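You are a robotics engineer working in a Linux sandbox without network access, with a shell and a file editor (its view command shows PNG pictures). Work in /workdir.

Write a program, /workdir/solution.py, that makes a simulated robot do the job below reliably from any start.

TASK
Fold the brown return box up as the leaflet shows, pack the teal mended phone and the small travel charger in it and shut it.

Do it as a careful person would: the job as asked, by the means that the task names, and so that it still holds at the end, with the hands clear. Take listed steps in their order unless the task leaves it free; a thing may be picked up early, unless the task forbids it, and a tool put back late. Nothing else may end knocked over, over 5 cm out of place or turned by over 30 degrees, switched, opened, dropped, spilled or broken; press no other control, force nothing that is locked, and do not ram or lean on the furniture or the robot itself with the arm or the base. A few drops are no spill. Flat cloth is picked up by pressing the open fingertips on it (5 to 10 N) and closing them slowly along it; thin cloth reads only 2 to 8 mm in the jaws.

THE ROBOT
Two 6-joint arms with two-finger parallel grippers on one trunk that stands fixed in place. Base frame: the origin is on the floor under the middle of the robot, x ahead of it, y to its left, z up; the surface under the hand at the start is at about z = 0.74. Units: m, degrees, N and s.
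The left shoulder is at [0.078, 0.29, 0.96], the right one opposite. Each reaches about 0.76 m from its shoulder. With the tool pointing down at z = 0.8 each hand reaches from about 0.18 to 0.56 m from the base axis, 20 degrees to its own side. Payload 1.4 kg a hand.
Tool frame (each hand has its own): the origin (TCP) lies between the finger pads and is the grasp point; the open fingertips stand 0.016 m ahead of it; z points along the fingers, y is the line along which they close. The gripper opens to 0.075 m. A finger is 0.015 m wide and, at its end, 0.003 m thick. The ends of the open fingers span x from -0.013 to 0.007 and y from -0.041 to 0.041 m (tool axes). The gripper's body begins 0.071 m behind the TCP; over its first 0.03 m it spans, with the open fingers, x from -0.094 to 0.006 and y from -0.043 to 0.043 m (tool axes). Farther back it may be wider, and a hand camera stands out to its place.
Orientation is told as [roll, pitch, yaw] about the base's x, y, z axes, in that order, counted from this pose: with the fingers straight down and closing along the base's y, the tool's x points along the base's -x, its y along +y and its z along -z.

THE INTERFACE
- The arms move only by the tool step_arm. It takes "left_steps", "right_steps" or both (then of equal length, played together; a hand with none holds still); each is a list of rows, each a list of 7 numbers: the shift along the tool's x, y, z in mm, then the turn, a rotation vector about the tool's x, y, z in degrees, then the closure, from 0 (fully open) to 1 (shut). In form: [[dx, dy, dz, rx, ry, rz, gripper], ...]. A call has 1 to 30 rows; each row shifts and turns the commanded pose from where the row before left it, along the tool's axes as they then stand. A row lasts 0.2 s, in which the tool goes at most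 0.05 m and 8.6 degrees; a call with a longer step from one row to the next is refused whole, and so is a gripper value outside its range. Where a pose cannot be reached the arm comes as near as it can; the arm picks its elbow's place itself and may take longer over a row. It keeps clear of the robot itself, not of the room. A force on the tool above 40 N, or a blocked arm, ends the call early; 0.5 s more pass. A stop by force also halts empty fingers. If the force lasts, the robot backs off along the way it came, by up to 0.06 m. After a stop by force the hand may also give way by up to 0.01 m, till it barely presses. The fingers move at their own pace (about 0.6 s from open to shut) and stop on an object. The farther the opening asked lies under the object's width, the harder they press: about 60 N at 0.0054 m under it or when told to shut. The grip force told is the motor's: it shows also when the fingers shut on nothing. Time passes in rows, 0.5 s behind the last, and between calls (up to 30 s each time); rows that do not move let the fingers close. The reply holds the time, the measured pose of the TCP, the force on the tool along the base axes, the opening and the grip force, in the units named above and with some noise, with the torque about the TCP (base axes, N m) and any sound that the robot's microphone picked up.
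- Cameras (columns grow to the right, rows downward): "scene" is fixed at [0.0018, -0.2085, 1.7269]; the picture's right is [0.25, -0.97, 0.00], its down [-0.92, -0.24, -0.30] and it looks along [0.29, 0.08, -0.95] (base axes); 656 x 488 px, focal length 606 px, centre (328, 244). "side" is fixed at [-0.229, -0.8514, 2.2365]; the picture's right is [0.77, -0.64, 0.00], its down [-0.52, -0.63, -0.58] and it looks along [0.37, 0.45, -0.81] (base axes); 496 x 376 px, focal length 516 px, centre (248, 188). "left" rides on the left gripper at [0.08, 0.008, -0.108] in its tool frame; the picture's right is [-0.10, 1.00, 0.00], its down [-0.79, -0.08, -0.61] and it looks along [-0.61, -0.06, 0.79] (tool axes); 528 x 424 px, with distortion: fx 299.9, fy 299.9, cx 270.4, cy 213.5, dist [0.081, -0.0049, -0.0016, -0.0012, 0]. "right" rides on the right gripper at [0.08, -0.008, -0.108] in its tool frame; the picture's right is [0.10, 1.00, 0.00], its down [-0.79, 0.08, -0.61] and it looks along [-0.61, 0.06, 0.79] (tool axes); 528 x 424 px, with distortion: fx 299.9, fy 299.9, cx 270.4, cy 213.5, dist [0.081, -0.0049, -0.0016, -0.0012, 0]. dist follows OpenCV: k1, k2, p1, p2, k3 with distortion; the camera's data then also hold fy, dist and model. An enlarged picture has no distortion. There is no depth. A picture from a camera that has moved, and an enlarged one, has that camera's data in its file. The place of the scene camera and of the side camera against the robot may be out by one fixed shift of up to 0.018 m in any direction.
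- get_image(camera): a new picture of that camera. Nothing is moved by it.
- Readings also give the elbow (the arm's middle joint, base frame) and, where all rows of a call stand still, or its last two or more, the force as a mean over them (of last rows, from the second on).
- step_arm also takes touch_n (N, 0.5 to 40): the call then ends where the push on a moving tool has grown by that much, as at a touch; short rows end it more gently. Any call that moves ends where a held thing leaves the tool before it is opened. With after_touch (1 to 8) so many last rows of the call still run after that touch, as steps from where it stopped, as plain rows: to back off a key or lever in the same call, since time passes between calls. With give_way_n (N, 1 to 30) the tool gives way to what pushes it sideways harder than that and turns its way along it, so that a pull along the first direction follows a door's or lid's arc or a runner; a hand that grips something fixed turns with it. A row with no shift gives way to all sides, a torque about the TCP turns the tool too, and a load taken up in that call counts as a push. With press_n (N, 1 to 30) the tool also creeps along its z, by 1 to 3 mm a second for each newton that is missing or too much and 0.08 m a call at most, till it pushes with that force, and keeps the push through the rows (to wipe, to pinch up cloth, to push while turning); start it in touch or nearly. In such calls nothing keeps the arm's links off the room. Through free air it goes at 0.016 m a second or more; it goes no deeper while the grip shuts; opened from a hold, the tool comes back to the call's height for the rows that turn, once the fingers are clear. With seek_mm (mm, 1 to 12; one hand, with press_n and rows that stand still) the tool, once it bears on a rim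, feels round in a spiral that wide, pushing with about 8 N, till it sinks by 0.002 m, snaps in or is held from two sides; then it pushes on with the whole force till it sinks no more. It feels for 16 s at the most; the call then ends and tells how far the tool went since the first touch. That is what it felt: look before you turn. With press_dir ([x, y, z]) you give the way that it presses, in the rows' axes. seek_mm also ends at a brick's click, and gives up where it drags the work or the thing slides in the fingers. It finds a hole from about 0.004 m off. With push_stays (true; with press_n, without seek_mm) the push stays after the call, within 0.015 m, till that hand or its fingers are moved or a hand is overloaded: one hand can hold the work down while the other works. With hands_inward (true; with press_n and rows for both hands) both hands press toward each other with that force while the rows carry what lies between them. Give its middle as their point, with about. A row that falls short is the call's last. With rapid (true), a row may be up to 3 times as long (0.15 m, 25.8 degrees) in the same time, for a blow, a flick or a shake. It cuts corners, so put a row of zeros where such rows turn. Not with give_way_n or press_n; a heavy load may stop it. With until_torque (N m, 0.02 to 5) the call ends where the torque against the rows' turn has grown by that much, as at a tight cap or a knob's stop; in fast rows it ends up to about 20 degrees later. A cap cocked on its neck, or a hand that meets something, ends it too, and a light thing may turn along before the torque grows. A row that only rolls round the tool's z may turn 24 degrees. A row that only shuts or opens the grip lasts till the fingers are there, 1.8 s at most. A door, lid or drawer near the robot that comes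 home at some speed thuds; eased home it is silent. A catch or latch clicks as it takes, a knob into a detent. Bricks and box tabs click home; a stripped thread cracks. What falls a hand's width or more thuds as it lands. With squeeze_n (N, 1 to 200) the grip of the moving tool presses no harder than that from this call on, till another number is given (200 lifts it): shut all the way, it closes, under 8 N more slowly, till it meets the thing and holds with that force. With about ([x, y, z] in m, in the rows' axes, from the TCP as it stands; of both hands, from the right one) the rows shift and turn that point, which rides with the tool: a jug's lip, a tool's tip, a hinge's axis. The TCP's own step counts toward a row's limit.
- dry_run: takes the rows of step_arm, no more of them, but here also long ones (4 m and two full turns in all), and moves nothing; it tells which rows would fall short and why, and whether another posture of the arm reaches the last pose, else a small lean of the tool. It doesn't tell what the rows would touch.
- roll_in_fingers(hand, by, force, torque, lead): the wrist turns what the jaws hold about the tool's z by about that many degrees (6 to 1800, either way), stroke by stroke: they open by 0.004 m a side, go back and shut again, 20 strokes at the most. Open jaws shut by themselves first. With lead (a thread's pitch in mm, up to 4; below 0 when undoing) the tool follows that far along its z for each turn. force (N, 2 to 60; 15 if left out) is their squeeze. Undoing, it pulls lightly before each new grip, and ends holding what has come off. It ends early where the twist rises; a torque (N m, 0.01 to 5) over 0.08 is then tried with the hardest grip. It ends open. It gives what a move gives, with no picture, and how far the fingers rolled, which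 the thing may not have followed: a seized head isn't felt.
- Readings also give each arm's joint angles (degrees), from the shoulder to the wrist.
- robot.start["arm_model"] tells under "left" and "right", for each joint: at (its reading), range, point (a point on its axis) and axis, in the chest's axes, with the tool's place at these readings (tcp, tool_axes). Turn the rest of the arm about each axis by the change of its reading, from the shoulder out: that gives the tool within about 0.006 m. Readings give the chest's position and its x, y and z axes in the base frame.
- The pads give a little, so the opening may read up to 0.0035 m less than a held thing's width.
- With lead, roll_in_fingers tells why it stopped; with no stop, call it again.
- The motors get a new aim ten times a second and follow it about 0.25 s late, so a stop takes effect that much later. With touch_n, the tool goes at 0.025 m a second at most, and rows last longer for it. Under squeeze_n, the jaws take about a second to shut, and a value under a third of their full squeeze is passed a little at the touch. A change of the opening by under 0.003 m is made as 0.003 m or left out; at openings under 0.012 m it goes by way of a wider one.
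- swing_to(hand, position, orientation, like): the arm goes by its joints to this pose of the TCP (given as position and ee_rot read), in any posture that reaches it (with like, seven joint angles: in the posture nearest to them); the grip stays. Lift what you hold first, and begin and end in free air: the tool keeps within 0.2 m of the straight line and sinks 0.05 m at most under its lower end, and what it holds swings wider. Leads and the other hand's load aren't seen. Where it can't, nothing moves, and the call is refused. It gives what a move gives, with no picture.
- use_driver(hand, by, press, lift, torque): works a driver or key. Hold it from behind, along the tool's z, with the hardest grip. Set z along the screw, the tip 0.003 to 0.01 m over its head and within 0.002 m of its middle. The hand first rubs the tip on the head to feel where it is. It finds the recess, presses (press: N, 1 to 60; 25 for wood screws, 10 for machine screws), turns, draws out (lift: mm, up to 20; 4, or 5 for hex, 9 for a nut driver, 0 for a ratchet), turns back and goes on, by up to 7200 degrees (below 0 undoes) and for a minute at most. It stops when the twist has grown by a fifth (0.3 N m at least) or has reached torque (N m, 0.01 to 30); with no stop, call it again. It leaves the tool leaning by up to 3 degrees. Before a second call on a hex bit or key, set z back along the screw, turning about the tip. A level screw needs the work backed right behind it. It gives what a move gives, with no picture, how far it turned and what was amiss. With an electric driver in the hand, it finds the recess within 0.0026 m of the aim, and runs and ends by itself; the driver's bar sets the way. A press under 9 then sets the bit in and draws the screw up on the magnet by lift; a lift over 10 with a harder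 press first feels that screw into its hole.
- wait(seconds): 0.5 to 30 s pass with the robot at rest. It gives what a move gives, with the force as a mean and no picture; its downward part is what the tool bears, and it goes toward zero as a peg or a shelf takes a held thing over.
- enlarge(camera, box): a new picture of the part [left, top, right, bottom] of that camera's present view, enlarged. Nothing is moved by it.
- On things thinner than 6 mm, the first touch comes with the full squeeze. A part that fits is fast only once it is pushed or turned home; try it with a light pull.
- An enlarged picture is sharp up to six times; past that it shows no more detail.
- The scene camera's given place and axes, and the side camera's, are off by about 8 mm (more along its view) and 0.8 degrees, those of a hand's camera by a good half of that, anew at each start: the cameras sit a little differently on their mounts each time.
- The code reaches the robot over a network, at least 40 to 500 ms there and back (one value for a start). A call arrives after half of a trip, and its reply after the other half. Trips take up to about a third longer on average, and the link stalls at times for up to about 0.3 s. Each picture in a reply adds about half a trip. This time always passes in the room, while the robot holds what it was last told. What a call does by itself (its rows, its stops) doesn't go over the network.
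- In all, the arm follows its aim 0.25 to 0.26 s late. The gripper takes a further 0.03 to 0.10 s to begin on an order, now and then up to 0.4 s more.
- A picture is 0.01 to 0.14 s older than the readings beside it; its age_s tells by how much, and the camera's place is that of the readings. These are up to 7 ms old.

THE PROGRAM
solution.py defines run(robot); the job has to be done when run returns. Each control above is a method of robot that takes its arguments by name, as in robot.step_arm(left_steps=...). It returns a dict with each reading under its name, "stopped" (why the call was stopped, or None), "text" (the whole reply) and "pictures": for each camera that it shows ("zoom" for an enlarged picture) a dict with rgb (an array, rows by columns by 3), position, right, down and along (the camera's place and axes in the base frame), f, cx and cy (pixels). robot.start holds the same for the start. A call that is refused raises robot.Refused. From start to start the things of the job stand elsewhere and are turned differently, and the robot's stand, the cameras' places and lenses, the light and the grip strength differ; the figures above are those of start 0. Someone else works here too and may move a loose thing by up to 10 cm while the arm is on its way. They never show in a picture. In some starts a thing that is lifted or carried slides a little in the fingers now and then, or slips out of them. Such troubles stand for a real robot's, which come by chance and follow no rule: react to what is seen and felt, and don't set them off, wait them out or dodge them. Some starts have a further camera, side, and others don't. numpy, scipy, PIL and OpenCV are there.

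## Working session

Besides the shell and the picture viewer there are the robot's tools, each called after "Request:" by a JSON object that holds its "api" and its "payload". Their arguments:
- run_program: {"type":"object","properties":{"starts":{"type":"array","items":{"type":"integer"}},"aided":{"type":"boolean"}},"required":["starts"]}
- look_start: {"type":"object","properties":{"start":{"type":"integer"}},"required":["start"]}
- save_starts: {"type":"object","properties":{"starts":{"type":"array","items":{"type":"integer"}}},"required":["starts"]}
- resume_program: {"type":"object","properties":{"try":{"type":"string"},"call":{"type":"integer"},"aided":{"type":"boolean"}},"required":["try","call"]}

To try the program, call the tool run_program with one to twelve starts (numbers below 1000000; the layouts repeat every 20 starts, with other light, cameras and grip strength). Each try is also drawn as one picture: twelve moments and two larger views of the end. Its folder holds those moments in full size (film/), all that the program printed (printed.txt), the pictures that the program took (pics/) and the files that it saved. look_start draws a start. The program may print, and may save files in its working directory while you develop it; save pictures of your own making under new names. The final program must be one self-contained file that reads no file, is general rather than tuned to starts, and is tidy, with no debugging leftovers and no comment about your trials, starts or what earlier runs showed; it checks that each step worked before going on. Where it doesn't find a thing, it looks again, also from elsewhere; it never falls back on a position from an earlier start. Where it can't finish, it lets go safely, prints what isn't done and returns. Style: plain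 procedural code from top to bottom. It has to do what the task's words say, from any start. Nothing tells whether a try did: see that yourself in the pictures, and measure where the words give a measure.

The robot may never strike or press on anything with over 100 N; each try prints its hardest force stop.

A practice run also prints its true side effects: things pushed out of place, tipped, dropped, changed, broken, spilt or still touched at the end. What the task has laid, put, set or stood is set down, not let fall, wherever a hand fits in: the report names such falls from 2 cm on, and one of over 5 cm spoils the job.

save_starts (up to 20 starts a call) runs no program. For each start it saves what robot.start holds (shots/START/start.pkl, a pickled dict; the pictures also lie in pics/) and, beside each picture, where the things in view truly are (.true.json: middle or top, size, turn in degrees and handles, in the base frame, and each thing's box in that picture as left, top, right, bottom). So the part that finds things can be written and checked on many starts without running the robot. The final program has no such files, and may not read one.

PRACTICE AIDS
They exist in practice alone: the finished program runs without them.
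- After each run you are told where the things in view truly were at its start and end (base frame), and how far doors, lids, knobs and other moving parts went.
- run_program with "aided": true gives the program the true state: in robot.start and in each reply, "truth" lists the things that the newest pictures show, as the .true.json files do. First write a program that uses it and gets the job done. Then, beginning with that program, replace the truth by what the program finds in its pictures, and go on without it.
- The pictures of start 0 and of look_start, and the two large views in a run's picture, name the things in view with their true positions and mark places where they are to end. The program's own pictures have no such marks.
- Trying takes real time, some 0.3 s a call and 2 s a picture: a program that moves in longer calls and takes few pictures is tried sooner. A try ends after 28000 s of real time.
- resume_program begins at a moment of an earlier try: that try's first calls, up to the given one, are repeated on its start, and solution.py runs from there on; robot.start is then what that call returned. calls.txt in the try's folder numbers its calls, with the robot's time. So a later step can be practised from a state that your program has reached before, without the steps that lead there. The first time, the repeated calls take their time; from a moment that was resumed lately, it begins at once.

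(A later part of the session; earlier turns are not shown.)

View /workdir/runs/177_start84/film.png

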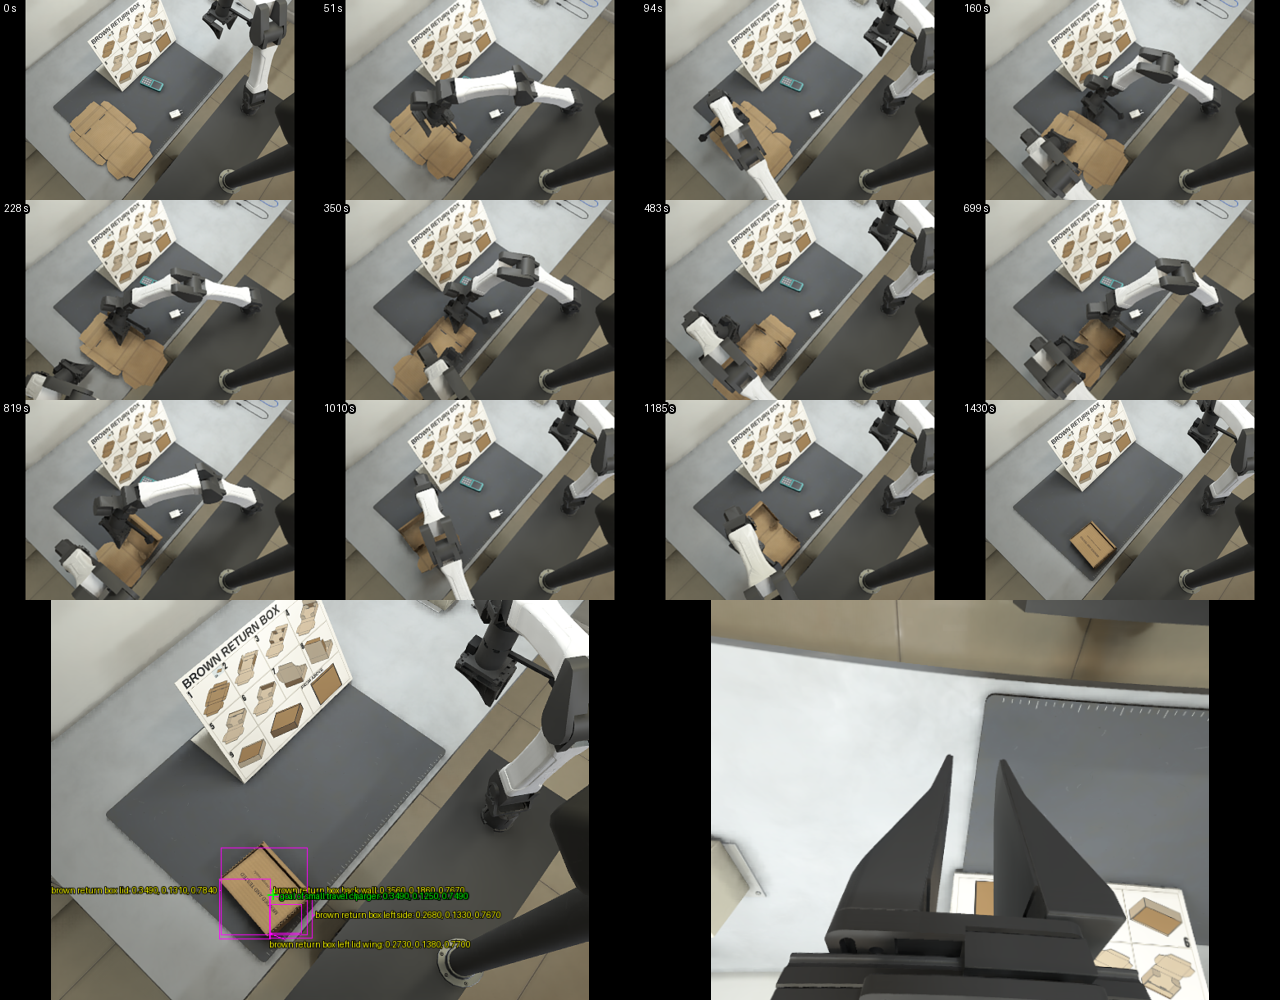

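Request:
{"api": "run_program", "payload": {"starts": [91,92,94,95,96,97,98,99,1003,1005,1008,1013]}}

```text
start 91: the program ran to its end; ended at 1657 s after 900 calls; force stops 0; side effects: none; picture: runs/178_start91/film.png
truly, at the start (base frame, m): brown return box middle [0.503, 0.169, 0.747], turned -93.0 degrees; teal mended phone middle [0.51, -0.158, 0.754], turned 116.0 degrees; brown return box inside top [0.504, 0.169, 0.749], turned -93.0 degrees; small travel charger middle [0.405, -0.106, 0.757], turned 83.0 degrees; brown return box inner wall middle [0.376, 0.176, 0.747], turned to 0.0 degrees (shut 90.0, open 0.0); brown return box wall top middle [0.399, 0.175, 0.747], turned to 0.0 degrees (shut 90.0, open 0.0); brown return box front wall middle [0.421, 0.174, 0.747], turned to -0.0 degrees (shut 90.0, open 0.0); brown return box left front ear middle [0.426, 0.274, 0.747], turned to -0.0 degrees (shut 90.0, open 0.0); brown return box right front ear middle [0.414, 0.073, 0.747], turned to -0.0 degrees (shut 90.0, open 0.0); brown return box left side middle [0.508, 0.27, 0.747], turned to 0.0 degrees (shut 90.0, open 0.0); brown return box right side middle [0.497, 0.068, 0.747], turned to 0.0 degrees (shut 90.0, open 0.0); brown return box back wall middle [0.584, 0.164, 0.747], turned to -0.0 degrees (shut 90.0, open 0.0); brown return box left back ear middle [0.589, 0.265, 0.747], turned to 0.0 degrees (shut 90.0, open 0.0); brown return box right back ear middle [0.577, 0.064, 0.747], turned to 0.0 degrees (shut 90.0, open 0.0); brown return box lid middle [0.66, 0.16, 0.747], turned to 0.0 degrees (shut 90.0, open 0.0); brown return box left lid wing middle [0.667, 0.251, 0.747], turned to 0.0 degrees (shut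 90.0, open 0.0)
truly, at the end (base frame, m): brown return box middle [0.366, 0.123, 0.747], turned -8.0 degrees; teal mended phone middle [0.365, 0.151, 0.757], turned -5.0 degrees; brown return box inside top [0.367, 0.124, 0.749], turned -8.0 degrees; small travel charger middle [0.366, 0.098, 0.76], turned -7.0 degrees; brown return box left back ear middle [0.316, 0.188, 0.767], turned to 90.0 degrees (shut 90.0, open 0.0); brown return box back wall middle [0.375, 0.185, 0.767], turned to 87.0 degrees (shut 90.0, open 0.0); brown return box left lid wing middle [0.291, 0.138, 0.77], turned to 91.9 degrees (shut 90.0, open 0.0); brown return box left side middle [0.286, 0.134, 0.767], turned to 89.7 degrees (shut 90.0, open 0.0); brown return box lid middle [0.367, 0.129, 0.784], turned to 95.1 degrees (shut 90.0, open 0.0); brown return box right back ear middle [0.433, 0.172, 0.767], turned to 90.1 degrees (shut 90.0, open 0.0); brown return box left front ear middle [0.302, 0.072, 0.767], turned to 89.5 degrees (shut 90.0, open 0.0)
truly, parts that move: brown return box inner wall turns from 90 (shut) to 0 (open) degrees: 0 at the start, 0 to 109.3 on the way, 98.7 at the end; brown return box wall top turns from 90 (shut) to 0 (open) degrees: 0 at the start, -0.2 to 98.1 on the way, 80.1 at the end; brown return box front wall turns from 90 (shut) to 0 (open) degrees: -0 at the start, -1.2 to 91.7 on the way, 89.3 at the end; brown return box left front ear turns from 90 (shut) to 0 (open) degrees: -0 at the start, -0 to 150 on the way, 89.5 at the end; brown return box right front ear turns from 90 (shut) to 0 (open) degrees: -0 at the start, -6.5 to 151.4 on the way, 89.5 at the end; brown return box left side turns from 90 (shut) to 0 (open) degrees: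 0 at the start, -3.3 to 129.6 on the way, 89.7 at the end; brown return box right side turns from 90 (shut) to 0 (open) degrees: 0 at the start, 0 to 137.8 on the way, 89.7 at the end; brown return box back wall turns from 90 (shut) to 0 (open) degrees: -0 at the start, -0.5 to 90.9 on the way, 87 at the end
Could not fold in the ears this time: something is in the way of the left hand
The box is folded, packed and shut.

start 92: the program ran to its end; ended at 1265 s after 857 calls; force stops 0; side effects: none; picture: runs/178_start92/film.png
truly, at the start (base frame, m): brown return box middle [0.494, 0.263, 0.747], turned -73.0 degrees; teal mended phone middle [0.45, -0.063, 0.754], turned -55.0 degrees; brown return box inside top [0.496, 0.263, 0.749], turned -73.0 degrees; small travel charger middle [0.311, -0.119, 0.757], turned -175.0 degrees; brown return box inner wall middle [0.373, 0.226, 0.747], turned to 0.0 degrees (shut 90.0, open 0.0); brown return box left front ear middle [0.386, 0.335, 0.747], turned to 0.0 degrees (shut 90.0, open 0.0); brown return box wall top middle [0.395, 0.232, 0.747], turned to 0.0 degrees (shut 90.0, open 0.0); brown return box front wall middle [0.417, 0.239, 0.747], turned to -0.0 degrees (shut 90.0, open 0.0); brown return box left side middle [0.465, 0.359, 0.747], turned to -0.0 degrees (shut 90.0, open 0.0); brown return box right front ear middle [0.445, 0.142, 0.747], turned to -0.0 degrees (shut 90.0, open 0.0); brown return box right side middle [0.524, 0.166, 0.747], turned to 0.0 degrees (shut 90.0, open 0.0); brown return box left back ear middle [0.542, 0.382, 0.747], turned to 0.0 degrees (shut 90.0, open 0.0); brown return box back wall middle [0.572, 0.286, 0.747], turned to -0.0 degrees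 (shut 90.0, open 0.0); brown return box right back ear middle [0.601, 0.189, 0.747], turned to 0.0 degrees (shut 90.0, open 0.0); brown return box left lid wing middle [0.621, 0.396, 0.747], turned to 0.0 degrees (shut 90.0, open 0.0); brown return box lid middle [0.645, 0.308, 0.747], turned to 0.0 degrees (shut 90.0, open 0.0)
truly, at the end (base frame, m): brown return box middle [0.342, 0.138, 0.747], turned -6.0 degrees; brown return box inside top [0.342, 0.14, 0.749], turned -6.0 degrees; small travel charger middle [0.33, 0.113, 0.76], turned 175.0 degrees; brown return box left back ear middle [0.288, 0.202, 0.767], turned to 89.8 degrees (shut 90.0, open 0.0); brown return box back wall middle [0.348, 0.201, 0.767], turned to 86.9 degrees (shut 90.0, open 0.0); brown return box left lid wing middle [0.266, 0.151, 0.771], turned to 91.4 degrees (shut 90.0, open 0.0); brown return box left side middle [0.26, 0.146, 0.767], turned to 89.7 degrees (shut 90.0, open 0.0); brown return box lid middle [0.342, 0.145, 0.786], turned to 94.0 degrees (shut 90.0, open 0.0); brown return box right back ear middle [0.406, 0.191, 0.767], turned to 89.9 degrees (shut 90.0, open 0.0); brown return box left front ear middle [0.279, 0.086, 0.767], turned to 89.5 degrees (shut 90.0, open 0.0); brown return box right lid wing middle [0.419, 0.136, 0.771], turned to 89.9 degrees (shut 90.0, open 0.0); brown return box wall top middle [0.336, 0.08, 0.787], turned to 79.9 degrees (shut 90.0, open 0.0); brown return box lid flap middle [0.337, 0.088, 0.77], turned to 85.4 degrees (shut 90.0, open 0.0); brown return box right side middle [0.423, 0.131, 0.767], turned to 89.7 degrees (shut 90.0, open 0.0); brown return box inner wall middle [0.336, 0.084, 0.768], turned to 98.9 degrees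 (shut 90.0, open 0.0)
truly, parts that move: brown return box inner wall turns from 90 (shut) to 0 (open) degrees: 0 at the start, 0 to 109.2 on the way, 98.9 at the end; brown return box left front ear turns from 90 (shut) to 0 (open) degrees: 0 at the start, 0 to 155.6 on the way, 89.5 at the end; brown return box wall top turns from 90 (shut) to 0 (open) degrees: 0 at the start, -0.2 to 98.3 on the way, 79.9 at the end; brown return box front wall turns from 90 (shut) to 0 (open) degrees: -0 at the start, -1.5 to 91.6 on the way, 89.3 at the end; brown return box left side turns from 90 (shut) to 0 (open) degrees: -0 at the start, -3.4 to 122.9 on the way, 89.7 at the end; brown return box right front ear turns from 90 (shut) to 0 (open) degrees: -0 at the start, -3.3 to 148.9 on the way, 89.5 at the end; brown return box right side turns from 90 (shut) to 0 (open) degrees: 0 at the start, 0 to 136.1 on the way, 89.7 at the end; brown return box left back ear turns from 90 (shut) to 0 (open) degrees: 0 at the start, 0 to 172 on the way, 89.8 at the end
The box is folded, packed and shut.

start 94: the program ran to its end; ended at 1519 s after 858 calls; force stops 0; side effects: none; picture: runs/178_start94/film.png
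truly, at the start (base frame, m): brown return box middle [0.516, 0.102, 0.747], turned 113.0 degrees; teal mended phone middle [0.485, -0.292, 0.754], turned -117.0 degrees; brown return box inside top [0.515, 0.102, 0.749], turned 113.0 degrees; small travel charger middle [0.33, -0.169, 0.757], turned 27.0 degrees; brown return box right back ear middle [0.403, 0.164, 0.747], turned to 0.0 degrees (shut 90.0, open 0.0); brown return box right side middle [0.477, 0.196, 0.747], turned to 0.0 degrees (shut 90.0, open 0.0); brown return box right lid wing middle [0.334, 0.125, 0.747], turned to 0.0 degrees (shut 90.0, open 0.0); brown return box right front ear middle [0.553, 0.227, 0.747], turned to -0.0 degrees (shut 90.0, open 0.0); brown return box back wall middle [0.441, 0.071, 0.747], turned to -0.0 degrees (shut 90.0, open 0.0); brown return box lid middle [0.371, 0.042, 0.747], turned to 0.0 degrees (shut 90.0, open 0.0)
truly, at the end (base frame, m): brown return box middle [0.361, 0.117, 0.747], turned -7.0 degrees; teal mended phone middle [0.363, 0.143, 0.757], turned 173.0 degrees; brown return box inside top [0.362, 0.119, 0.749], turned -7.0 degrees; small travel charger middle [0.363, 0.095, 0.76], turned -7.0 degrees; brown return box left back ear middle [0.31, 0.182, 0.767], turned to 90.3 degrees (shut 90.0, open 0.0); brown return box back wall middle [0.369, 0.18, 0.767], turned to 87.0 degrees (shut 90.0, open 0.0); brown return box left lid wing middle [0.286, 0.132, 0.77], turned to 91.6 degrees (shut 90.0, open 0.0); brown return box left side middle [0.28, 0.127, 0.767], turned to 89.7 degrees (shut 90.0, open 0.0); brown return box lid middle [0.362, 0.124, 0.784], turned to 95.1 degrees (shut 90.0, open 0.0); brown return box right back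 ear middle [0.427, 0.168, 0.767], turned to 90.1 degrees (shut 90.0, open 0.0)
truly, parts that move: brown return box right back ear turns from 90 (shut) to 0 (open) degrees: 0 at the start, -4.7 to 167.4 on the way, 90.1 at the end; brown return box right side turns from 90 (shut) to 0 (open) degrees: 0 at the start, -1.8 to 136.7 on the way, 89.7 at the end; brown return box right lid wing turns from 90 (shut) to 0 (open) degrees: 0 at the start, 0 to 170.1 on the way, 93.7 at the end; brown return box right front ear turns from 90 (shut) to 0 (open) degrees: -0 at the start, -4.7 to 152.1 on the way, 89.5 at the end; brown return box back wall turns from 90 (shut) to 0 (open) degrees: -0 at the start, -1.2 to 90.9 on the way, 87 at the end; brown return box lid turns from 90 (shut) to 0 (open) degrees: 0 at the start, -0.6 to 95.1 on the way, 95.1 at the end; brown return box front wall turns from 90 (shut) to 0 (open) degrees: -0 at the start, -0.8 to 91.8 on the way, 89.4 at the end; brown return box left back ear turns from 90 (shut) to 0 (open) degrees: 0 at the start, 0 to 171.5 on the way, 90.3 at the end
The box is folded, packed and shut.

start 95: the program ran to its end; ended at 1230 s after 867 calls; force stops 0; side effects: none; picture: runs/178_start95/film.png
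truly, at the start (base frame, m): brown return box middle [0.448, 0.102, 0.747], turned -93.0 degrees; teal mended phone middle [0.437, -0.17, 0.754], turned 100.0 degrees; brown return box inside top [0.45, 0.102, 0.749], turned -93.0 degrees; small travel charger middle [0.356, -0.198, 0.757], turned -155.0 degrees; brown return box left front ear middle [0.371, 0.207, 0.747], turned to -0.0 degrees (shut 90.0, open 0.0); leaflet middle [0.612, -0.294, 0.879], turned -90.0 degrees; brown return box left side middle [0.453, 0.203, 0.747], turned to -0.0 degrees (shut 90.0, open 0.0); brown return box inner wall middle [0.322, 0.108, 0.747], turned to 0.0 degrees (shut 90.0, open 0.0); brown return box wall top middle [0.344, 0.107, 0.747], turned to 0.0 degrees (shut 90.0, open 0.0); brown return box front wall middle [0.367, 0.106, 0.747], turned to -0.0 degrees (shut 90.0, open 0.0); brown return box left back ear middle [0.533, 0.199, 0.747], turned to 0.0 degrees (shut 90.0, open 0.0)
truly, at the end (base frame, m): brown return box middle [0.345, 0.118, 0.747], turned -6.0 degrees; teal mended phone middle [0.347, 0.142, 0.757], turned -6.0 degrees; brown return box inside top [0.345, 0.12, 0.749], turned -6.0 degrees; small travel charger middle [0.34, 0.094, 0.76], turned 174.0 degrees; brown return box left back ear middle [0.293, 0.183, 0.767], turned to 89.6 degrees (shut 90.0, open 0.0); brown return box back wall middle [0.352, 0.181, 0.767], turned to 87.0 degrees (shut 90.0, open 0.0); brown return box left lid wing middle [0.269, 0.132, 0.77], turned to 89.9 degrees (shut 90.0, open 0.0); brown return box left side middle [0.264, 0.127, 0.767], turned to 89.7 degrees (shut 90.0, open 0.0); brown return box lid middle [0.346, 0.125, 0.784], turned to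 95.3 degrees (shut 90.0, open 0.0); brown return box right back ear middle [0.41, 0.17, 0.767], turned to 89.3 degrees (shut 90.0, open 0.0); leaflet middle [0.612, -0.293, 0.879], turned -90.0 degrees; brown return box left front ear middle [0.282, 0.066, 0.767], turned to 89.5 degrees (shut 90.0, open 0.0); brown return box right lid wing middle [0.421, 0.115, 0.77], turned to 94.0 degrees (shut 90.0, open 0.0)
truly, parts that move: brown return box left front ear turns from 90 (shut) to 0 (open) degrees: -0 at the start, -1.4 to 151.7 on the way, 89.5 at the end; brown return box left side turns from 90 (shut) to 0 (open) degrees: -0 at the start, -1.9 to 134.7 on the way, 89.7 at the end; brown return box inner wall turns from 90 (shut) to 0 (open) degrees: 0 at the start, 0 to 108.6 on the way, 99.5 at the end; brown return box wall top turns from 90 (shut) to 0 (open) degrees: 0 at the start, -0.2 to 98 on the way, 79.2 at the end; brown return box front wall turns from 90 (shut) to 0 (open) degrees: -0 at the start, -1.3 to 91.6 on the way, 89.3 at the end; brown return box left back ear turns from 90 (shut) to 0 (open) degrees: 0 at the start, -1.3 to 170.2 on the way, 89.6 at the end; brown return box right front ear turns from 90 (shut) to 0 (open) degrees: -0 at the start, -1 to 151.2 on the way, 89.5 at the end; brown return box right side turns from 90 (shut) to 0 (open) degrees: 0 at the start, 0 to 134.4 on the way, 89.7 at the end
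The box is folded, packed and shut.

start 96: the program ran to its end; ended at 1312 s after 966 calls; force stops 0; side effects: none; picture: runs/178_start96/film.png
truly, at the start (base frame, m): brown return box middle [0.427, 0.083, 0.747], turned -48.0 degrees; teal mended phone middle [0.303, -0.234, 0.754], turned 26.0 degrees; brown return box inside top [0.428, 0.084, 0.749], turned -48.0 degrees; small travel charger middle [0.311, -0.324, 0.757], turned 176.0 degrees; black work board middle [0.479, -0.204, 0.743], turned -91.0 degrees; brown return box right front ear middle [0.432, -0.048, 0.747], turned to -0.0 degrees (shut 90.0, open 0.0); brown return box inner wall middle [0.332, -0.002, 0.747], turned to 0.0 degrees (shut 90.0, open 0.0); brown return box wall top middle [0.349, 0.013, 0.747], turned to 0.0 degrees (shut 90.0, open 0.0); brown return box front wall middle [0.366, 0.029, 0.747], turned to -0.0 degrees (shut 90.0, open 0.0); brown return box right side middle [0.494, 0.007, 0.747], turned to -0.0 degrees (shut 90.0, open 0.0); brown return box left back ear middle [0.42, 0.212, 0.747], turned to 0.0 degrees (shut 90.0, open 0.0); brown return box left lid wing middle [0.485, 0.257, 0.747], turned to 0.0 degrees (shut 90.0, open 0.0); leaflet middle [0.634, -0.353, 0.879], turned -91.0 degrees; brown return box left side middle [0.359, 0.158, 0.747], turned to 0.0 degrees (shut 90.0, open 0.0); brown return box left front ear middle [0.298, 0.103, 0.747], turned to 0.0 degrees (shut 90.0, open 0.0); brown return box right back ear middle [0.554, 0.061, 0.747], turned to 0.0 degrees (shut 90.0, open 0.0)
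truly, at the end (base frame, m): brown return box middle [0.341, 0.077, 0.747], turned -6.0 degrees; teal mended phone middle [0.343, 0.101, 0.757], turned -6.0 degrees; brown return box inside top [0.341, 0.078, 0.749], turned -6.0 degrees; small travel charger middle [0.331, 0.056, 0.76], turned 174.0 degrees; brown return box left back ear middle [0.288, 0.141, 0.767], turned to 89.4 degrees (shut 90.0, open 0.0); brown return box back wall middle [0.347, 0.139, 0.767], turned to 86.8 degrees (shut 90.0, open 0.0); brown return box left lid wing middle [0.264, 0.09, 0.771], turned to 88.9 degrees (shut 90.0, open 0.0); black work board middle [0.479, -0.203, 0.743], turned -91.0 degrees; brown return box left side middle [0.26, 0.085, 0.767], turned to 89.7 degrees (shut 90.0, open 0.0); brown return box right back ear middle [0.405, 0.129, 0.767], turned to 89.3 degrees (shut 90.0, open 0.0); leaflet middle [0.634, -0.352, 0.879], turned -91.0 degrees; brown return box lid middle [0.341, 0.084, 0.786], turned to 94.0 degrees (shut 90.0, open 0.0)
truly, parts that move: brown return box right front ear turns from 90 (shut) to 0 (open) degrees: -0 at the start, -3.7 to 153.5 on the way, 89.5 at the end; brown return box inner wall turns from 90 (shut) to 0 (open) degrees: 0 at the start, 0 to 108.8 on the way, 99.2 at the end; brown return box wall top turns from 90 (shut) to 0 (open) degrees: 0 at the start, -0.2 to 99 on the way, 79.5 at the end; brown return box front wall turns from 90 (shut) to 0 (open) degrees: -0 at the start, -1.5 to 91.7 on the way, 89.3 at the end; brown return box right side turns from 90 (shut) to 0 (open) degrees: -0 at the start, -0 to 136.4 on the way, 90.6 at the end; brown return box left back ear turns from 90 (shut) to 0 (open) degrees: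 0 at the start, -3.9 to 169.2 on the way, 89.4 at the end; brown return box left lid wing turns from 90 (shut) to 0 (open) degrees: 0 at the start, 0 to 160.9 on the way, 88.9 at the end; brown return box left side turns from 90 (shut) to 0 (open) degrees: 0 at the start, -1.6 to 136.3 on the way, 89.7 at the end
Could not fold the lid's flap this time: a crease does not yield
The box is folded, packed and shut.

start 97: the program ran to its end; ended at 1373 s after 908 calls; force stops 0; side effects: none; picture: runs/178_start97/film.png
truly, at the start (base frame, m): brown return box middle [0.465, 0.187, 0.747], turned -169.0 degrees; teal mended phone middle [0.519, -0.172, 0.754], turned 147.0 degrees; brown return box inside top [0.465, 0.185, 0.749], turned -169.0 degrees; small travel charger middle [0.391, -0.178, 0.757], turned 164.0 degrees; brown return box lid flap middle [0.509, -0.038, 0.747], turned to 0.0 degrees (shut 90.0, open 0.0); brown return box right lid wing middle [0.406, 0.012, 0.747], turned to 0.0 degrees (shut 90.0, open 0.0); black work board middle [0.568, -0.104, 0.743], turned -91.0 degrees; brown return box lid middle [0.495, 0.032, 0.747], turned to -0.0 degrees (shut 90.0, open 0.0); brown return box right front ear middle [0.35, 0.248, 0.747], turned to -0.0 degrees (shut 90.0, open 0.0); brown return box inner wall middle [0.441, 0.311, 0.747], turned to -0.0 degrees (shut 90.0, open 0.0); brown return box right back ear middle [0.382, 0.088, 0.747], turned to 0.0 degrees (shut 90.0, open 0.0); brown return box wall top middle [0.445, 0.289, 0.747], turned to -0.0 degrees (shut 90.0, open 0.0); leaflet middle [0.725, -0.251, 0.879], turned -91.0 degrees; brown return box front wall middle [0.45, 0.266, 0.747], turned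 to -0.0 degrees (shut 90.0, open 0.0); brown return box back wall middle [0.481, 0.107, 0.747], turned to -0.0 degrees (shut 90.0, open 0.0); brown return box left lid wing middle [0.585, 0.047, 0.747], turned to 0.0 degrees (shut 90.0, open 0.0)
truly, at the end (base frame, m): brown return box middle [0.356, 0.124, 0.747], turned -7.0 degrees; teal mended phone middle [0.363, 0.148, 0.757], turned 173.0 degrees; brown return box inside top [0.356, 0.126, 0.749], turned -7.0 degrees; small travel charger middle [0.347, 0.101, 0.76], turned 173.0 degrees; brown return box left back ear middle [0.304, 0.189, 0.767], turned to 89.2 degrees (shut 90.0, open 0.0); brown return box back wall middle [0.363, 0.186, 0.767], turned to 86.8 degrees (shut 90.0, open 0.0); brown return box left lid wing middle [0.281, 0.138, 0.772], turned to 91.9 degrees (shut 90.0, open 0.0); brown return box left side middle [0.275, 0.133, 0.767], turned to 89.7 degrees (shut 90.0, open 0.0); brown return box lid middle [0.357, 0.131, 0.786], turned to 93.4 degrees (shut 90.0, open 0.0); brown return box right back ear middle [0.422, 0.175, 0.767], turned to 89.3 degrees (shut 90.0, open 0.0); brown return box left front ear middle [0.292, 0.073, 0.767], turned to 89.5 degrees (shut 90.0, open 0.0); brown return box right lid wing middle [0.433, 0.12, 0.772], turned to 90.7 degrees (shut 90.0, open 0.0)
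truly, parts that move: brown return box lid flap turns from 90 (shut) to 0 (open) degrees: 0 at the start, 0 to 115.8 on the way, 85.9 at the end; brown return box right lid wing turns from 90 (shut) to 0 (open) degrees: 0 at the start, 0 to 172 on the way, 90.7 at the end; brown return box lid turns from 90 (shut) to 0 (open) degrees: -0 at the start, -0.6 to 93.4 on the way, 93.4 at the end; brown return box right front ear turns from 90 (shut) to 0 (open) degrees: -0 at the start, -5.8 to 151.6 on the way, 89.5 at the end; brown return box inner wall turns from 90 (shut) to 0 (open) degrees: -0 at the start, -0 to 109.1 on the way, 99.7 at the end; brown return box right back ear turns from 90 (shut) to 0 (open) degrees: 0 at the start, -5.8 to 168.5 on the way, 89.3 at the end; brown return box wall top turns from 90 (shut) to 0 (open) degrees: -0 at the start, -0.2 to 98.2 on the way, 79.1 at the end; brown return box front wall turns from 90 (shut) to 0 (open) degrees: -0 at the start, -1.2 to 91.7 on the way, 89.3 at the end
Could not fold in the ears this time: something is in the way of the left hand
The box is folded, packed and shut.

start 98: the program ran to its end; ended at 743 s after 497 calls; force stops 0; side effects: none; picture: runs/178_start98/film.png
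truly, at the start (base frame, m): brown return box middle [0.426, 0.084, 0.747], turned -26.0 degrees; teal mended phone middle [0.462, -0.308, 0.754], turned -12.0 degrees; brown return box inside top [0.426, 0.086, 0.749], turned -26.0 degrees; small travel charger middle [0.44, -0.213, 0.757], turned -26.0 degrees; brown return box left side middle [0.335, 0.128, 0.747], turned to 0.0 degrees (shut 90.0, open 0.0); brown return box left front ear middle [0.299, 0.054, 0.747], turned to 0.0 degrees (shut 90.0, open 0.0); brown return box front wall middle [0.39, 0.011, 0.747], turned to -0.0 degrees (shut 90.0, open 0.0); brown return box wall top middle [0.38, -0.01, 0.747], turned to -0.0 degrees (shut 90.0, open 0.0); brown return box left back ear middle [0.37, 0.2, 0.747], turned to 0.0 degrees (shut 90.0, open 0.0); brown return box inner wall middle [0.37, -0.03, 0.747], turned to 0.0 degrees (shut 90.0, open 0.0); brown return box back wall middle [0.461, 0.157, 0.747], turned to 0.0 degrees (shut 90.0, open 0.0); brown return box left lid wing middle [0.413, 0.267, 0.747], turned to 0.0 degrees (shut 90.0, open 0.0); brown return box right side middle [0.517, 0.04, 0.747], turned to -0.0 degrees (shut 90.0, open 0.0); brown return box right front ear middle [0.48, -0.034, 0.747], turned to -0.0 degrees (shut 90.0, open 0.0); brown return box lid middle [0.494, 0.226, 0.747], turned to -0.0 degrees (shut 90.0, open 0.0); brown return box right back ear middle [0.551, 0.113, 0.747], turned to 0.0 degrees (shut 90.0, open 0.0)
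truly, at the end (base frame, m): brown return box middle [0.357, -0.016, 0.747], turned 5.0 degrees; teal mended phone middle [0.462, -0.307, 0.754], turned -12.0 degrees; brown return box inside top [0.357, -0.015, 0.749], turned 5.0 degrees; small travel charger middle [0.44, -0.212, 0.757], turned -26.0 degrees; brown return box lid flap middle [0.34, 0.167, 0.861], turned to -1.3 degrees (shut 90.0, open 0.0); brown return box left lid wing middle [0.254, 0.109, 0.814], turned to 0.0 degrees (shut 90.0, open 0.0); brown return box lid middle [0.345, 0.115, 0.812], turned to 2.2 degrees (shut 90.0, open 0.0); brown return box right lid wing middle [0.436, 0.126, 0.814], turned to 0.0 degrees (shut 90.0, open 0.0); brown return box left front ear middle [0.305, -0.08, 0.767], turned to 89.5 degrees (shut 90.0, open 0.0)
truly, parts that move: brown return box left side turns from 90 (shut) to 0 (open) degrees: 0 at the start, -3.1 to 134.8 on the way, 88.7 at the end; brown return box left front ear turns from 90 (shut) to 0 (open) degrees: 0 at the start, -1.4 to 150.1 on the way, 89.5 at the end; brown return box front wall turns from 90 (shut) to 0 (open) degrees: -0 at the start, -1 to 91.7 on the way, 89.3 at the end; brown return box wall top turns from 90 (shut) to 0 (open) degrees: -0 at the start, -0.2 to 98.2 on the way, 80.5 at the end; brown return box left back ear turns from 90 (shut) to 0 (open) degrees: 0 at the start, -1.4 to 167.5 on the way, 92.2 at the end; brown return box inner wall turns from 90 (shut) to 0 (open) degrees: 0 at the start, 0 to 108.5 on the way, 98.3 at the end; brown return box back wall turns from 90 (shut) to 0 (open) degrees: 0 at the start, -1.1 to 90.7 on the way, 41 at the end; brown return box left lid wing turns from 90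 (shut) to 0 (open) degrees: 0 at the start, 0 to 0 on the way, 0 at the end
Stopped: the box is not to be made out. Not done: raise the back wall, fold the lid's flap, fold the left wing, fold the right wing, pack the phone, pack the charger, shut the lid.

start 99: the program ran to its end; ended at 1417 s after 874 calls; force stops 0; side effects: none; picture: runs/178_start99/film.png
truly, at the start (base frame, m): brown return box middle [0.487, 0.169, 0.747], turned -20.0 degrees; teal mended phone middle [0.529, -0.157, 0.754], turned 62.0 degrees; brown return box inside top [0.488, 0.17, 0.749], turned -20.0 degrees; small travel charger middle [0.493, -0.052, 0.757], turned 148.0 degrees; brown return box left lid wing middle [0.455, 0.35, 0.747], turned to 0.0 degrees (shut 90.0, open 0.0); brown return box left back ear middle [0.419, 0.279, 0.747], turned to 0.0 degrees (shut 90.0, open 0.0); brown return box left side middle [0.392, 0.203, 0.747], turned to 0.0 degrees (shut 90.0, open 0.0); brown return box lid flap middle [0.564, 0.384, 0.747], turned to -0.0 degrees (shut 90.0, open 0.0); brown return box lid middle [0.54, 0.317, 0.747], turned to -0.0 degrees (shut 90.0, open 0.0); brown return box back wall middle [0.514, 0.245, 0.747], turned to 0.0 degrees (shut 90.0, open 0.0); brown return box left front ear middle [0.364, 0.125, 0.747], turned to 0.0 degrees (shut 90.0, open 0.0)
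truly, at the end (base frame, m): brown return box middle [0.379, 0.119, 0.747], turned -7.0 degrees; teal mended phone middle [0.381, 0.142, 0.757], turned -7.0 degrees; brown return box inside top [0.379, 0.121, 0.749], turned -7.0 degrees; small travel charger middle [0.366, 0.095, 0.76], turned 173.0 degrees; brown return box left back ear middle [0.328, 0.185, 0.767], turned to 89.2 degrees (shut 90.0, open 0.0); brown return box back wall middle [0.387, 0.181, 0.767], turned to 86.8 degrees (shut 90.0, open 0.0); brown return box left lid wing middle [0.304, 0.134, 0.772], turned to 91.9 degrees (shut 90.0, open 0.0); brown return box left side middle [0.298, 0.13, 0.767], turned to 89.7 degrees (shut 90.0, open 0.0); brown return box lid middle [0.38, 0.126, 0.786], turned to 93.8 degrees (shut 90.0, open 0.0); brown return box right back ear middle [0.445, 0.17, 0.767], turned to 89.3 degrees (shut 90.0, open 0.0)
truly, parts that move: brown return box left lid wing turns from 90 (shut) to 0 (open) degrees: 0 at the start, 0 to 172 on the way, 91.9 at the end; brown return box left back ear turns from 90 (shut) to 0 (open) degrees: 0 at the start, -1.7 to 169.2 on the way, 89.2 at the end; brown return box left side turns from 90 (shut) to 0 (open) degrees: 0 at the start, -3.8 to 135 on the way, 89.7 at the end; brown return box lid flap turns from 90 (shut) to 0 (open) degrees: -0 at the start, -0.1 to 116.7 on the way, 85.6 at the end; brown return box lid turns from 90 (shut) to 0 (open) degrees: -0 at the start, -0.4 to 93.8 on the way, 93.8 at the end; brown return box back wall turns from 90 (shut) to 0 (open) degrees: 0 at the start, -0.6 to 90.9 on the way, 86.8 at the end; brown return box left front ear turns from 90 (shut) to 0 (open) degrees: 0 at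 the start, -1.7 to 151.3 on the way, 89.5 at the end; brown return box front wall turns from 90 (shut) to 0 (open) degrees: 0 at the start, -0.8 to 91.6 on the way, 89.4 at the end
The box is folded, packed and shut.

start 1003: the program ran to its end; ended at 1368 s after 870 calls; force stops 0; side effects: none; picture: runs/178_start1003/film.png
truly, at the start (base frame, m): brown return box middle [0.36, 0.168, 0.747], turned -36.0 degrees; teal mended phone middle [0.382, -0.218, 0.754], turned -21.0 degrees; brown return box inside top [0.361, 0.169, 0.749], turned -36.0 degrees; small travel charger middle [0.431, -0.121, 0.757], turned 101.0 degrees; brown return box left lid wing middle [0.379, 0.35, 0.747], turned to 0.0 degrees (shut 90.0, open 0.0); brown return box left back ear middle [0.325, 0.292, 0.747], turned to 0.0 degrees (shut 90.0, open 0.0); brown return box left side middle [0.278, 0.227, 0.747], turned to 0.0 degrees (shut 90.0, open 0.0); brown return box lid middle [0.452, 0.295, 0.747], turned to -0.0 degrees (shut 90.0, open 0.0); brown return box lid flap middle [0.494, 0.353, 0.747], turned to -0.0 degrees (shut 90.0, open 0.0); brown return box back wall middle [0.407, 0.234, 0.747], turned to 0.0 degrees (shut 90.0, open 0.0); brown return box left front ear middle [0.23, 0.16, 0.747], turned to 0.0 degrees (shut 90.0, open 0.0); brown return box right lid wing middle [0.527, 0.244, 0.747], turned to 0.0 degrees (shut 90.0, open 0.0); brown return box front wall middle [0.313, 0.102, 0.747], turned to -0.0 degrees (shut 90.0, open 0.0); brown return box right back ear middle [0.489, 0.174, 0.747], turned to 0.0 degrees (shut 90.0, open 0.0); brown return box wall top middle [0.299, 0.083, 0.747], turned to 0.0 degrees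 (shut 90.0, open 0.0)
truly, at the end (base frame, m): brown return box middle [0.345, 0.115, 0.747], turned -7.0 degrees; teal mended phone middle [0.35, 0.139, 0.757], turned -6.0 degrees; brown return box inside top [0.345, 0.117, 0.749], turned -7.0 degrees; small travel charger middle [0.351, 0.089, 0.76], turned -7.0 degrees; brown return box left back ear middle [0.294, 0.18, 0.766], turned to 89.8 degrees (shut 90.0, open 0.0); brown return box back wall middle [0.352, 0.177, 0.767], turned to 87.0 degrees (shut 90.0, open 0.0); brown return box left lid wing middle [0.269, 0.129, 0.77], turned to 91.7 degrees (shut 90.0, open 0.0); brown return box left side middle [0.265, 0.125, 0.767], turned to 91.8 degrees (shut 90.0, open 0.0); brown return box lid middle [0.346, 0.122, 0.784], turned to 95.2 degrees (shut 90.0, open 0.0); brown return box right back ear middle [0.411, 0.166, 0.767], turned to 89.7 degrees (shut 90.0, open 0.0)
truly, parts that move: brown return box left lid wing turns from 90 (shut) to 0 (open) degrees: 0 at the start, 0 to 172 on the way, 91.7 at the end; brown return box left back ear turns from 90 (shut) to 0 (open) degrees: 0 at the start, 0 to 171.3 on the way, 89.8 at the end; brown return box left side turns from 90 (shut) to 0 (open) degrees: 0 at the start, -1 to 132.5 on the way, 91.8 at the end; brown return box lid turns from 90 (shut) to 0 (open) degrees: -0 at the start, -0.7 to 95.2 on the way, 95.2 at the end; brown return box lid flap turns from 90 (shut) to 0 (open) degrees: -0 at the start, -0.2 to 117 on the way, 84.2 at the end; brown return box back wall turns from 90 (shut) to 0 (open) degrees: 0 at the start, -0.9 to 90.8 on the way, 87 at the end; brown return box left front ear turns from 90 (shut) to 0 (open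) degrees: 0 at the start, 0 to 149.8 on the way, 89.5 at the end; brown return box right lid wing turns from 90 (shut) to 0 (open) degrees: 0 at the start, 0 to 168.6 on the way, 88.8 at the end
The box is folded, packed and shut.

start 1005: the program ran to its end; ended at 1652 s after 906 calls; force stops 0; side effects: none; picture: runs/178_start1005/film.png
truly, at the start (base frame, m): brown return box middle [0.48, 0.249, 0.747], turned 134.0 degrees; teal mended phone middle [0.525, -0.034, 0.754], turned 40.0 degrees; brown return box inside top [0.479, 0.248, 0.749], turned 134.0 degrees; small travel charger middle [0.305, -0.094, 0.757], turned -83.0 degrees; brown return box right back ear middle [0.352, 0.265, 0.747], turned to 0.0 degrees (shut 90.0, open 0.0); brown return box right lid wing middle [0.302, 0.203, 0.747], turned to 0.0 degrees (shut 90.0, open 0.0); brown return box back wall middle [0.422, 0.192, 0.747], turned to -0.0 degrees (shut 90.0, open 0.0); brown return box right side middle [0.41, 0.321, 0.747], turned to 0.0 degrees (shut 90.0, open 0.0); brown return box lid middle [0.368, 0.139, 0.747], turned to 0.0 degrees (shut 90.0, open 0.0); brown return box lid flap middle [0.317, 0.089, 0.747], turned to 0.0 degrees (shut 90.0, open 0.0); brown return box right front ear middle [0.469, 0.379, 0.747], turned to -0.0 degrees (shut 90.0, open 0.0); brown return box left back ear middle [0.494, 0.121, 0.747], turned to 0.0 degrees (shut 90.0, open 0.0); brown return box left lid wing middle [0.43, 0.072, 0.747], turned to 0.0 degrees (shut 90.0, open 0.0); brown return box front wall middle [0.538, 0.306, 0.747], turned to -0.0 degrees (shut 90.0, open 0.0); brown return box left side middle [0.551, 0.177, 0.747], turned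 to 0.0 degrees (shut 90.0, open 0.0); brown return box wall top middle [0.555, 0.322, 0.747], turned to 0.0 degrees (shut 90.0, open 0.0)
truly, at the end (base frame, m): brown return box middle [0.369, 0.128, 0.747], turned -7.0 degrees; teal mended phone middle [0.373, 0.152, 0.757], turned -7.0 degrees; brown return box inside top [0.369, 0.13, 0.749], turned -7.0 degrees; small travel charger middle [0.355, 0.106, 0.76], turned 173.0 degrees; brown return box left back ear middle [0.317, 0.193, 0.767], turned to 89.9 degrees (shut 90.0, open 0.0); brown return box back wall middle [0.376, 0.191, 0.767], turned to 87.0 degrees (shut 90.0, open 0.0); brown return box left lid wing middle [0.293, 0.143, 0.77], turned to 90.6 degrees (shut 90.0, open 0.0); brown return box left side middle [0.288, 0.138, 0.767], turned to 89.7 degrees (shut 90.0, open 0.0); brown return box lid middle [0.37, 0.135, 0.785], turned to 94.9 degrees (shut 90.0, open 0.0); brown return box right back ear middle [0.435, 0.179, 0.767], turned to 90.0 degrees (shut 90.0, open 0.0); brown return box left front ear middle [0.305, 0.077, 0.767], turned to 89.5 degrees (shut 90.0, open 0.0); brown return box right lid wing middle [0.446, 0.124, 0.77], turned to 91.0 degrees (shut 90.0, open 0.0); brown return box wall top middle [0.362, 0.07, 0.787], turned to 78.9 degrees (shut 90.0, open 0.0)
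truly, parts that move: brown return box right back ear turns from 90 (shut) to 0 (open) degrees: 0 at the start, -6.7 to 168 on the way, 90 at the end; brown return box right lid wing turns from 90 (shut) to 0 (open) degrees: 0 at the start, 0 to 169.4 on the way, 91 at the end; brown return box back wall turns from 90 (shut) to 0 (open) degrees: -0 at the start, -0.3 to 90.8 on the way, 87 at the end; brown return box right side turns from 90 (shut) to 0 (open) degrees: 0 at the start, -1 to 137.5 on the way, 89.7 at the end; brown return box lid turns from 90 (shut) to 0 (open) degrees: 0 at the start, -0.3 to 94.9 on the way, 94.9 at the end; brown return box lid flap turns from 90 (shut) to 0 (open) degrees: 0 at the start, -0.9 to 111.5 on the way, 84.5 at the end; brown return box right front ear turns from 90 (shut) to 0 (open) degrees: -0 at the start, -6.7 to 151.1 on the way, 89.5 at the end; brown return box left back ear turns from 90 (shut) to 0 (open) degrees: 0 at the start, -5.8 to 168.4 on the way, 89.9 at the end
Could not fold in the ears this time: something is in the way of the left hand
The box is folded, packed and shut.

start 1008: the program ran to its end; ended at 1208 s after 866 calls; force stops 0; side effects: none; picture: runs/178_start1008/film.png
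truly, at the start (base frame, m): brown return box middle [0.536, 0.14, 0.747], turned 144.0 degrees; teal mended phone middle [0.603, -0.223, 0.754], turned 87.0 degrees; brown return box inside top [0.535, 0.139, 0.749], turned 144.0 degrees; small travel charger middle [0.392, -0.221, 0.757], turned -114.0 degrees; brown return box right front ear middle [0.502, 0.266, 0.747], turned to -0.0 degrees (shut 90.0, open 0.0); brown return box right side middle [0.454, 0.2, 0.747], turned to 0.0 degrees (shut 90.0, open 0.0); brown return box right back ear middle [0.407, 0.134, 0.747], turned to 0.0 degrees (shut 90.0, open 0.0); brown return box wall top middle [0.597, 0.225, 0.747], turned to -0.0 degrees (shut 90.0, open 0.0); brown return box front wall middle [0.583, 0.206, 0.747], turned to -0.0 degrees (shut 90.0, open 0.0); brown return box inner wall middle [0.61, 0.243, 0.747], turned to -0.0 degrees (shut 90.0, open 0.0); brown return box right lid wing middle [0.368, 0.065, 0.747], turned to 0.0 degrees (shut 90.0, open 0.0)
truly, at the end (base frame, m): brown return box middle [0.377, 0.106, 0.747], turned -6.0 degrees; teal mended phone middle [0.666, -0.228, 0.754], turned 86.0 degrees; brown return box inside top [0.377, 0.108, 0.749], turned -6.0 degrees; small travel charger middle [0.392, -0.221, 0.757], turned -114.0 degrees; brown return box lid flap middle [0.394, 0.277, 0.862], turned to 63.6 degrees (shut 90.0, open 0.0); brown return box left lid wing middle [0.313, 0.24, 0.822], turned to 87.7 degrees (shut 90.0, open 0.0); brown return box lid middle [0.39, 0.239, 0.81], turned to 1.9 degrees (shut 90.0, open 0.0); brown return box left back ear middle [0.323, 0.169, 0.767], turned to 92.1 degrees (shut 90.0, open 0.0); brown return box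 right lid wing middle [0.466, 0.224, 0.822], turned to 90.0 degrees (shut 90.0, open 0.0); brown return box back wall middle [0.385, 0.182, 0.76], turned to 39.8 degrees (shut 90.0, open 0.0); brown return box left side middle [0.295, 0.115, 0.767], turned to 88.4 degrees (shut 90.0, open 0.0); brown return box right back ear middle [0.442, 0.158, 0.767], turned to 90.6 degrees (shut 90.0, open 0.0)
truly, parts that move: brown return box right front ear turns from 90 (shut) to 0 (open) degrees: -0 at the start, -10.6 to 152.1 on the way, 89.5 at the end; brown return box right side turns from 90 (shut) to 0 (open) degrees: 0 at the start, -2.5 to 139.3 on the way, 88.8 at the end; brown return box right back ear turns from 90 (shut) to 0 (open) degrees: 0 at the start, -10.6 to 168.5 on the way, 90.6 at the end; brown return box wall top turns from 90 (shut) to 0 (open) degrees: -0 at the start, -0.2 to 98.2 on the way, 79.8 at the end; brown return box front wall turns from 90 (shut) to 0 (open) degrees: -0 at the start, -1.1 to 91.7 on the way, 89.3 at the end; brown return box inner wall turns from 90 (shut) to 0 (open) degrees: -0 at the start, -0 to 108.8 on the way, 99 at the end; brown return box right lid wing turns from 90 (shut) to 0 (open) degrees: 0 at the start, 0 to 167.7 on the way, 90 at the end; brown return box back wall turns from 90 (shut) to 0 (open) degrees: -0 at the start, -1.5 to 90.8 on the way, 39.8 at the end
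Could not pack the phone this time: the phone is not in the fingers
Could not pack the phone this time: stopped in row 3 (right hand): the held thing left the tool; the commanded pose is now the measured one
Could not pack the phone this time: the phone is not where it was
Could not pack the phone this time: the phone is not in the fingers
Could not pack the phone this time: the phone is not where it was
Stopped: could not pack the phone. Not done: pack the phone, pack the charger, shut the lid.

start 1013: the program ran to its end; ended at 1215 s after 863 calls; force stops 0; side effects: none; picture: runs/178_start1013/film.png
truly, at the start (base frame, m): brown return box middle [0.463, 0.085, 0.747], turned 119.0 degrees; teal mended phone middle [0.235, -0.242, 0.754], turned -90.0 degrees; brown return box inside top [0.462, 0.084, 0.749], turned 119.0 degrees; small travel charger middle [0.317, -0.254, 0.757], turned -95.0 degrees; brown return box left lid wing middle [0.369, -0.073, 0.747], turned to 0.0 degrees (shut 90.0, open 0.0); black work board middle [0.457, -0.154, 0.743], turned -89.0 degrees; brown return box left back ear middle [0.443, -0.042, 0.747], turned to 0.0 degrees (shut 90.0, open 0.0); brown return box lid flap middle [0.264, -0.027, 0.747], turned to 0.0 degrees (shut 90.0, open 0.0); brown return box lid middle [0.326, 0.008, 0.747], turned to 0.0 degrees (shut 90.0, open 0.0); brown return box back wall middle [0.392, 0.045, 0.747], turned to -0.0 degrees (shut 90.0, open 0.0); leaflet middle [0.619, -0.296, 0.879], turned -89.0 degrees; brown return box left side middle [0.513, -0.003, 0.747], turned to 0.0 degrees (shut 90.0, open 0.0); brown return box right lid wing middle [0.279, 0.086, 0.747], turned to 0.0 degrees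 (shut 90.0, open 0.0); brown return box right back ear middle [0.343, 0.133, 0.747], turned to 0.0 degrees (shut 90.0, open 0.0); brown return box right side middle [0.413, 0.173, 0.747], turned to 0.0 degrees (shut 90.0, open 0.0); brown return box right front ear middle [0.485, 0.214, 0.747], turned to -0.0 degrees (shut 90.0, open 0.0)
truly, at the end (base frame, m): brown return box middle [0.344, 0.116, 0.747], turned -7.0 degrees; teal mended phone middle [0.348, 0.141, 0.757], turned 171.0 degrees; brown return box inside top [0.345, 0.118, 0.749], turned -7.0 degrees; small travel charger middle [0.348, 0.09, 0.76], turned -7.0 degrees; brown return box left back ear middle [0.292, 0.181, 0.767], turned to 89.3 degrees (shut 90.0, open 0.0); brown return box back wall middle [0.352, 0.179, 0.767], turned to 86.9 degrees (shut 90.0, open 0.0); brown return box left lid wing middle [0.268, 0.131, 0.77], turned to 89.1 degrees (shut 90.0, open 0.0); brown return box left side middle [0.263, 0.126, 0.767], turned to 89.7 degrees (shut 90.0, open 0.0); brown return box lid middle [0.345, 0.123, 0.784], turned to 95.4 degrees (shut 90.0, open 0.0); brown return box right back ear middle [0.41, 0.167, 0.767], turned to 89.3 degrees (shut 90.0, open 0.0)
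truly, parts that move: brown return box left lid wing turns from 90 (shut) to 0 (open) degrees: 0 at the start, 0 to 171.4 on the way, 89.1 at the end; brown return box left back ear turns from 90 (shut) to 0 (open) degrees: 0 at the start, -6.4 to 168.7 on the way, 89.3 at the end; brown return box lid flap turns from 90 (shut) to 0 (open) degrees: 0 at the start, -1.4 to 114.5 on the way, 84 at the end; brown return box lid turns from 90 (shut) to 0 (open) degrees: 0 at the start, -0.6 to 95.4 on the way, 95.4 at the end; brown return box back wall turns from 90 (shut) to 0 (open) degrees: -0 at the start, -1.1 to 90.9 on the way, 86.9 at the end; brown return box left side turns from 90 (shut) to 0 (open) degrees: 0 at the start, 0 to 137.9 on the way, 89.7 at the end; brown return box right lid wing turns from 90 (shut) to 0 (open) degrees: 0 at the start, 0 to 164.2 on the way, 89.9 at the end; brown return box right back ear turns from 90 (shut) to 0 (open) degrees: 0 at the start, -6.7 to 167.9 on the way, 89.3 at the end
The box is folded, packed and shut.
```

```bash
cd /workdir && ls runs/178_start98/pics | tail -24 | tr '\n' ' '; echo; ls runs/178_start1008/pics | grep png | tail -50 | tr '\n' ' '; echo; ls runs/178_start92/pics | grep png | tail -20 | tr '\n' ' '; cat w/mont.py; cat w/t83.py; cat w/t52.py
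```

```text
347_zoom.json 347_zoom.png 348_zoom.json 348_zoom.png 369_zoom.json 369_zoom.png 465_zoom.json 465_zoom.png 485_zoom.json 485_zoom.png 529_zoom.json 529_zoom.png 530_zoom.json 530_zoom.png 531_zoom.json 531_zoom.png 534_left.json 534_left.png 538_zoom.json 538_zoom.png 539_zoom.json 539_zoom.png 542_right.json 542_right.png 
125_zoom.png 202_zoom.png 226_zoom.png 338_zoom.png 339_zoom.png 341_zoom.png 342_zoom.png 343_zoom.png 439_zoom.png 461_zoom.png 508_zoom.png 578_zoom.png 600_zoom.png 670_zoom.png 742_zoom.png 767_zoom.png 768_zoom.png 769_zoom.png 770_zoom.png 771_zoom.png 778_right.png 786_right.png 802_zoom.png 803_zoom.png 804_zoom.png 805_zoom.png 806_zoom.png 811_right.png 819_right.png 840_zoom.png 841_zoom.png 842_zoom.png 843_zoom.png 844_zoom.png 853_right.png 860_right.png 869_zoom.png 870_zoom.png 871_zoom.png 872_zoom.png 873_zoom.png 881_right.png 887_right.png 902_zoom.png 903_zoom.png 904_zoom.png 905_zoom.png 906_zoom.png 915_right.png 924_zoom.png 
818_zoom.png 819_zoom.png 820_zoom.png 821_zoom.png 822_zoom.png 823_zoom.png 824_zoom.png 825_zoom.png 826_zoom.png 827_zoom.png 833_right.png 839_right.png 862_zoom.png 863_zoom.png 864_zoom.png 865_zoom.png 866_zoom.png 868_zoom.png 869_zoom.png 917_zoom.png import sys,cv2,numpy as np
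def mont(files,out,cols=2,w=656,gain=1.0):
    ims=[]
    for f in files:
        im=cv2.imread(f) if isinstance(f,str) else f
        h=int(w*0.78)
        s=min(w/im.shape[1],h/im.shape[0]); im=cv2.resize(im,None,fx=s,fy=s,interpolation=cv2.INTER_AREA if s<1 else cv2.INTER_CUBIC)
        if gain!=1: im=(255*(im/255.)**(1/gain)).astype(np.uint8)
        c=np.zeros((h,w,3),np.uint8); c[:im.shape[0],:im.shape[1]]=im[:h,:w]
        if isinstance(f,str): cv2.putText(c,f.split('/')[-1][:-4],(4,16),0,.55,(0,255,255),1,cv2.LINE_AA)
        ims.append(c)
    while len(ims)%cols: ims.append(0*ims[0])
    cv2.imwrite(out,np.vstack([np.hstack(ims[i:i+cols]) for i in range(0,len(ims),cols)]))
if __name__=='__main__':
    mont(sys.argv[4:],'/workdir/w/m.png',int(sys.argv[1]),int(sys.argv[2]),float(sys.argv[3]))
import sys,pickle,glob,re
sys.path.insert(0,'/workdir')
from solution import *
for d in sorted(glob.glob('/workdir/runs/171_*')):
    st,_=pickle.load(open(d+'/ck_cal.pkl','rb'))
    out=[]
    for f in sorted(glob.glob(d+'/p_0[0-9][0-9][0-9]_0_*.pkl')):
        p,t,s=pickle.load(open(f,'rb')); S.update(st); S.update(s); read_card(p)
        out.append(outline_match(p,s['state']))
    print(d[-2:], np.int32(np.array(out).min(0)*100))
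exec(open('/workdir/w/t32.py').read().split("if __name__")[0])
ims=[]
for f in sys.argv[1:]:
    p,t,s=pickle.load(open(f'/workdir/runs/{f}.pkl','rb')); S.update(s); read_card(p); st=s['state']
    print(f,np.array(outline_match(p,st)))
    ims+=[draw(p,st),draw(p,st,np.repeat(np.uint8(np.clip(p['flutes'],0,1)*100+(p['card']+1)*70)[...,None],3,2))]
mont(ims,'/workdir/w/m.png',4,450,1.0)
```

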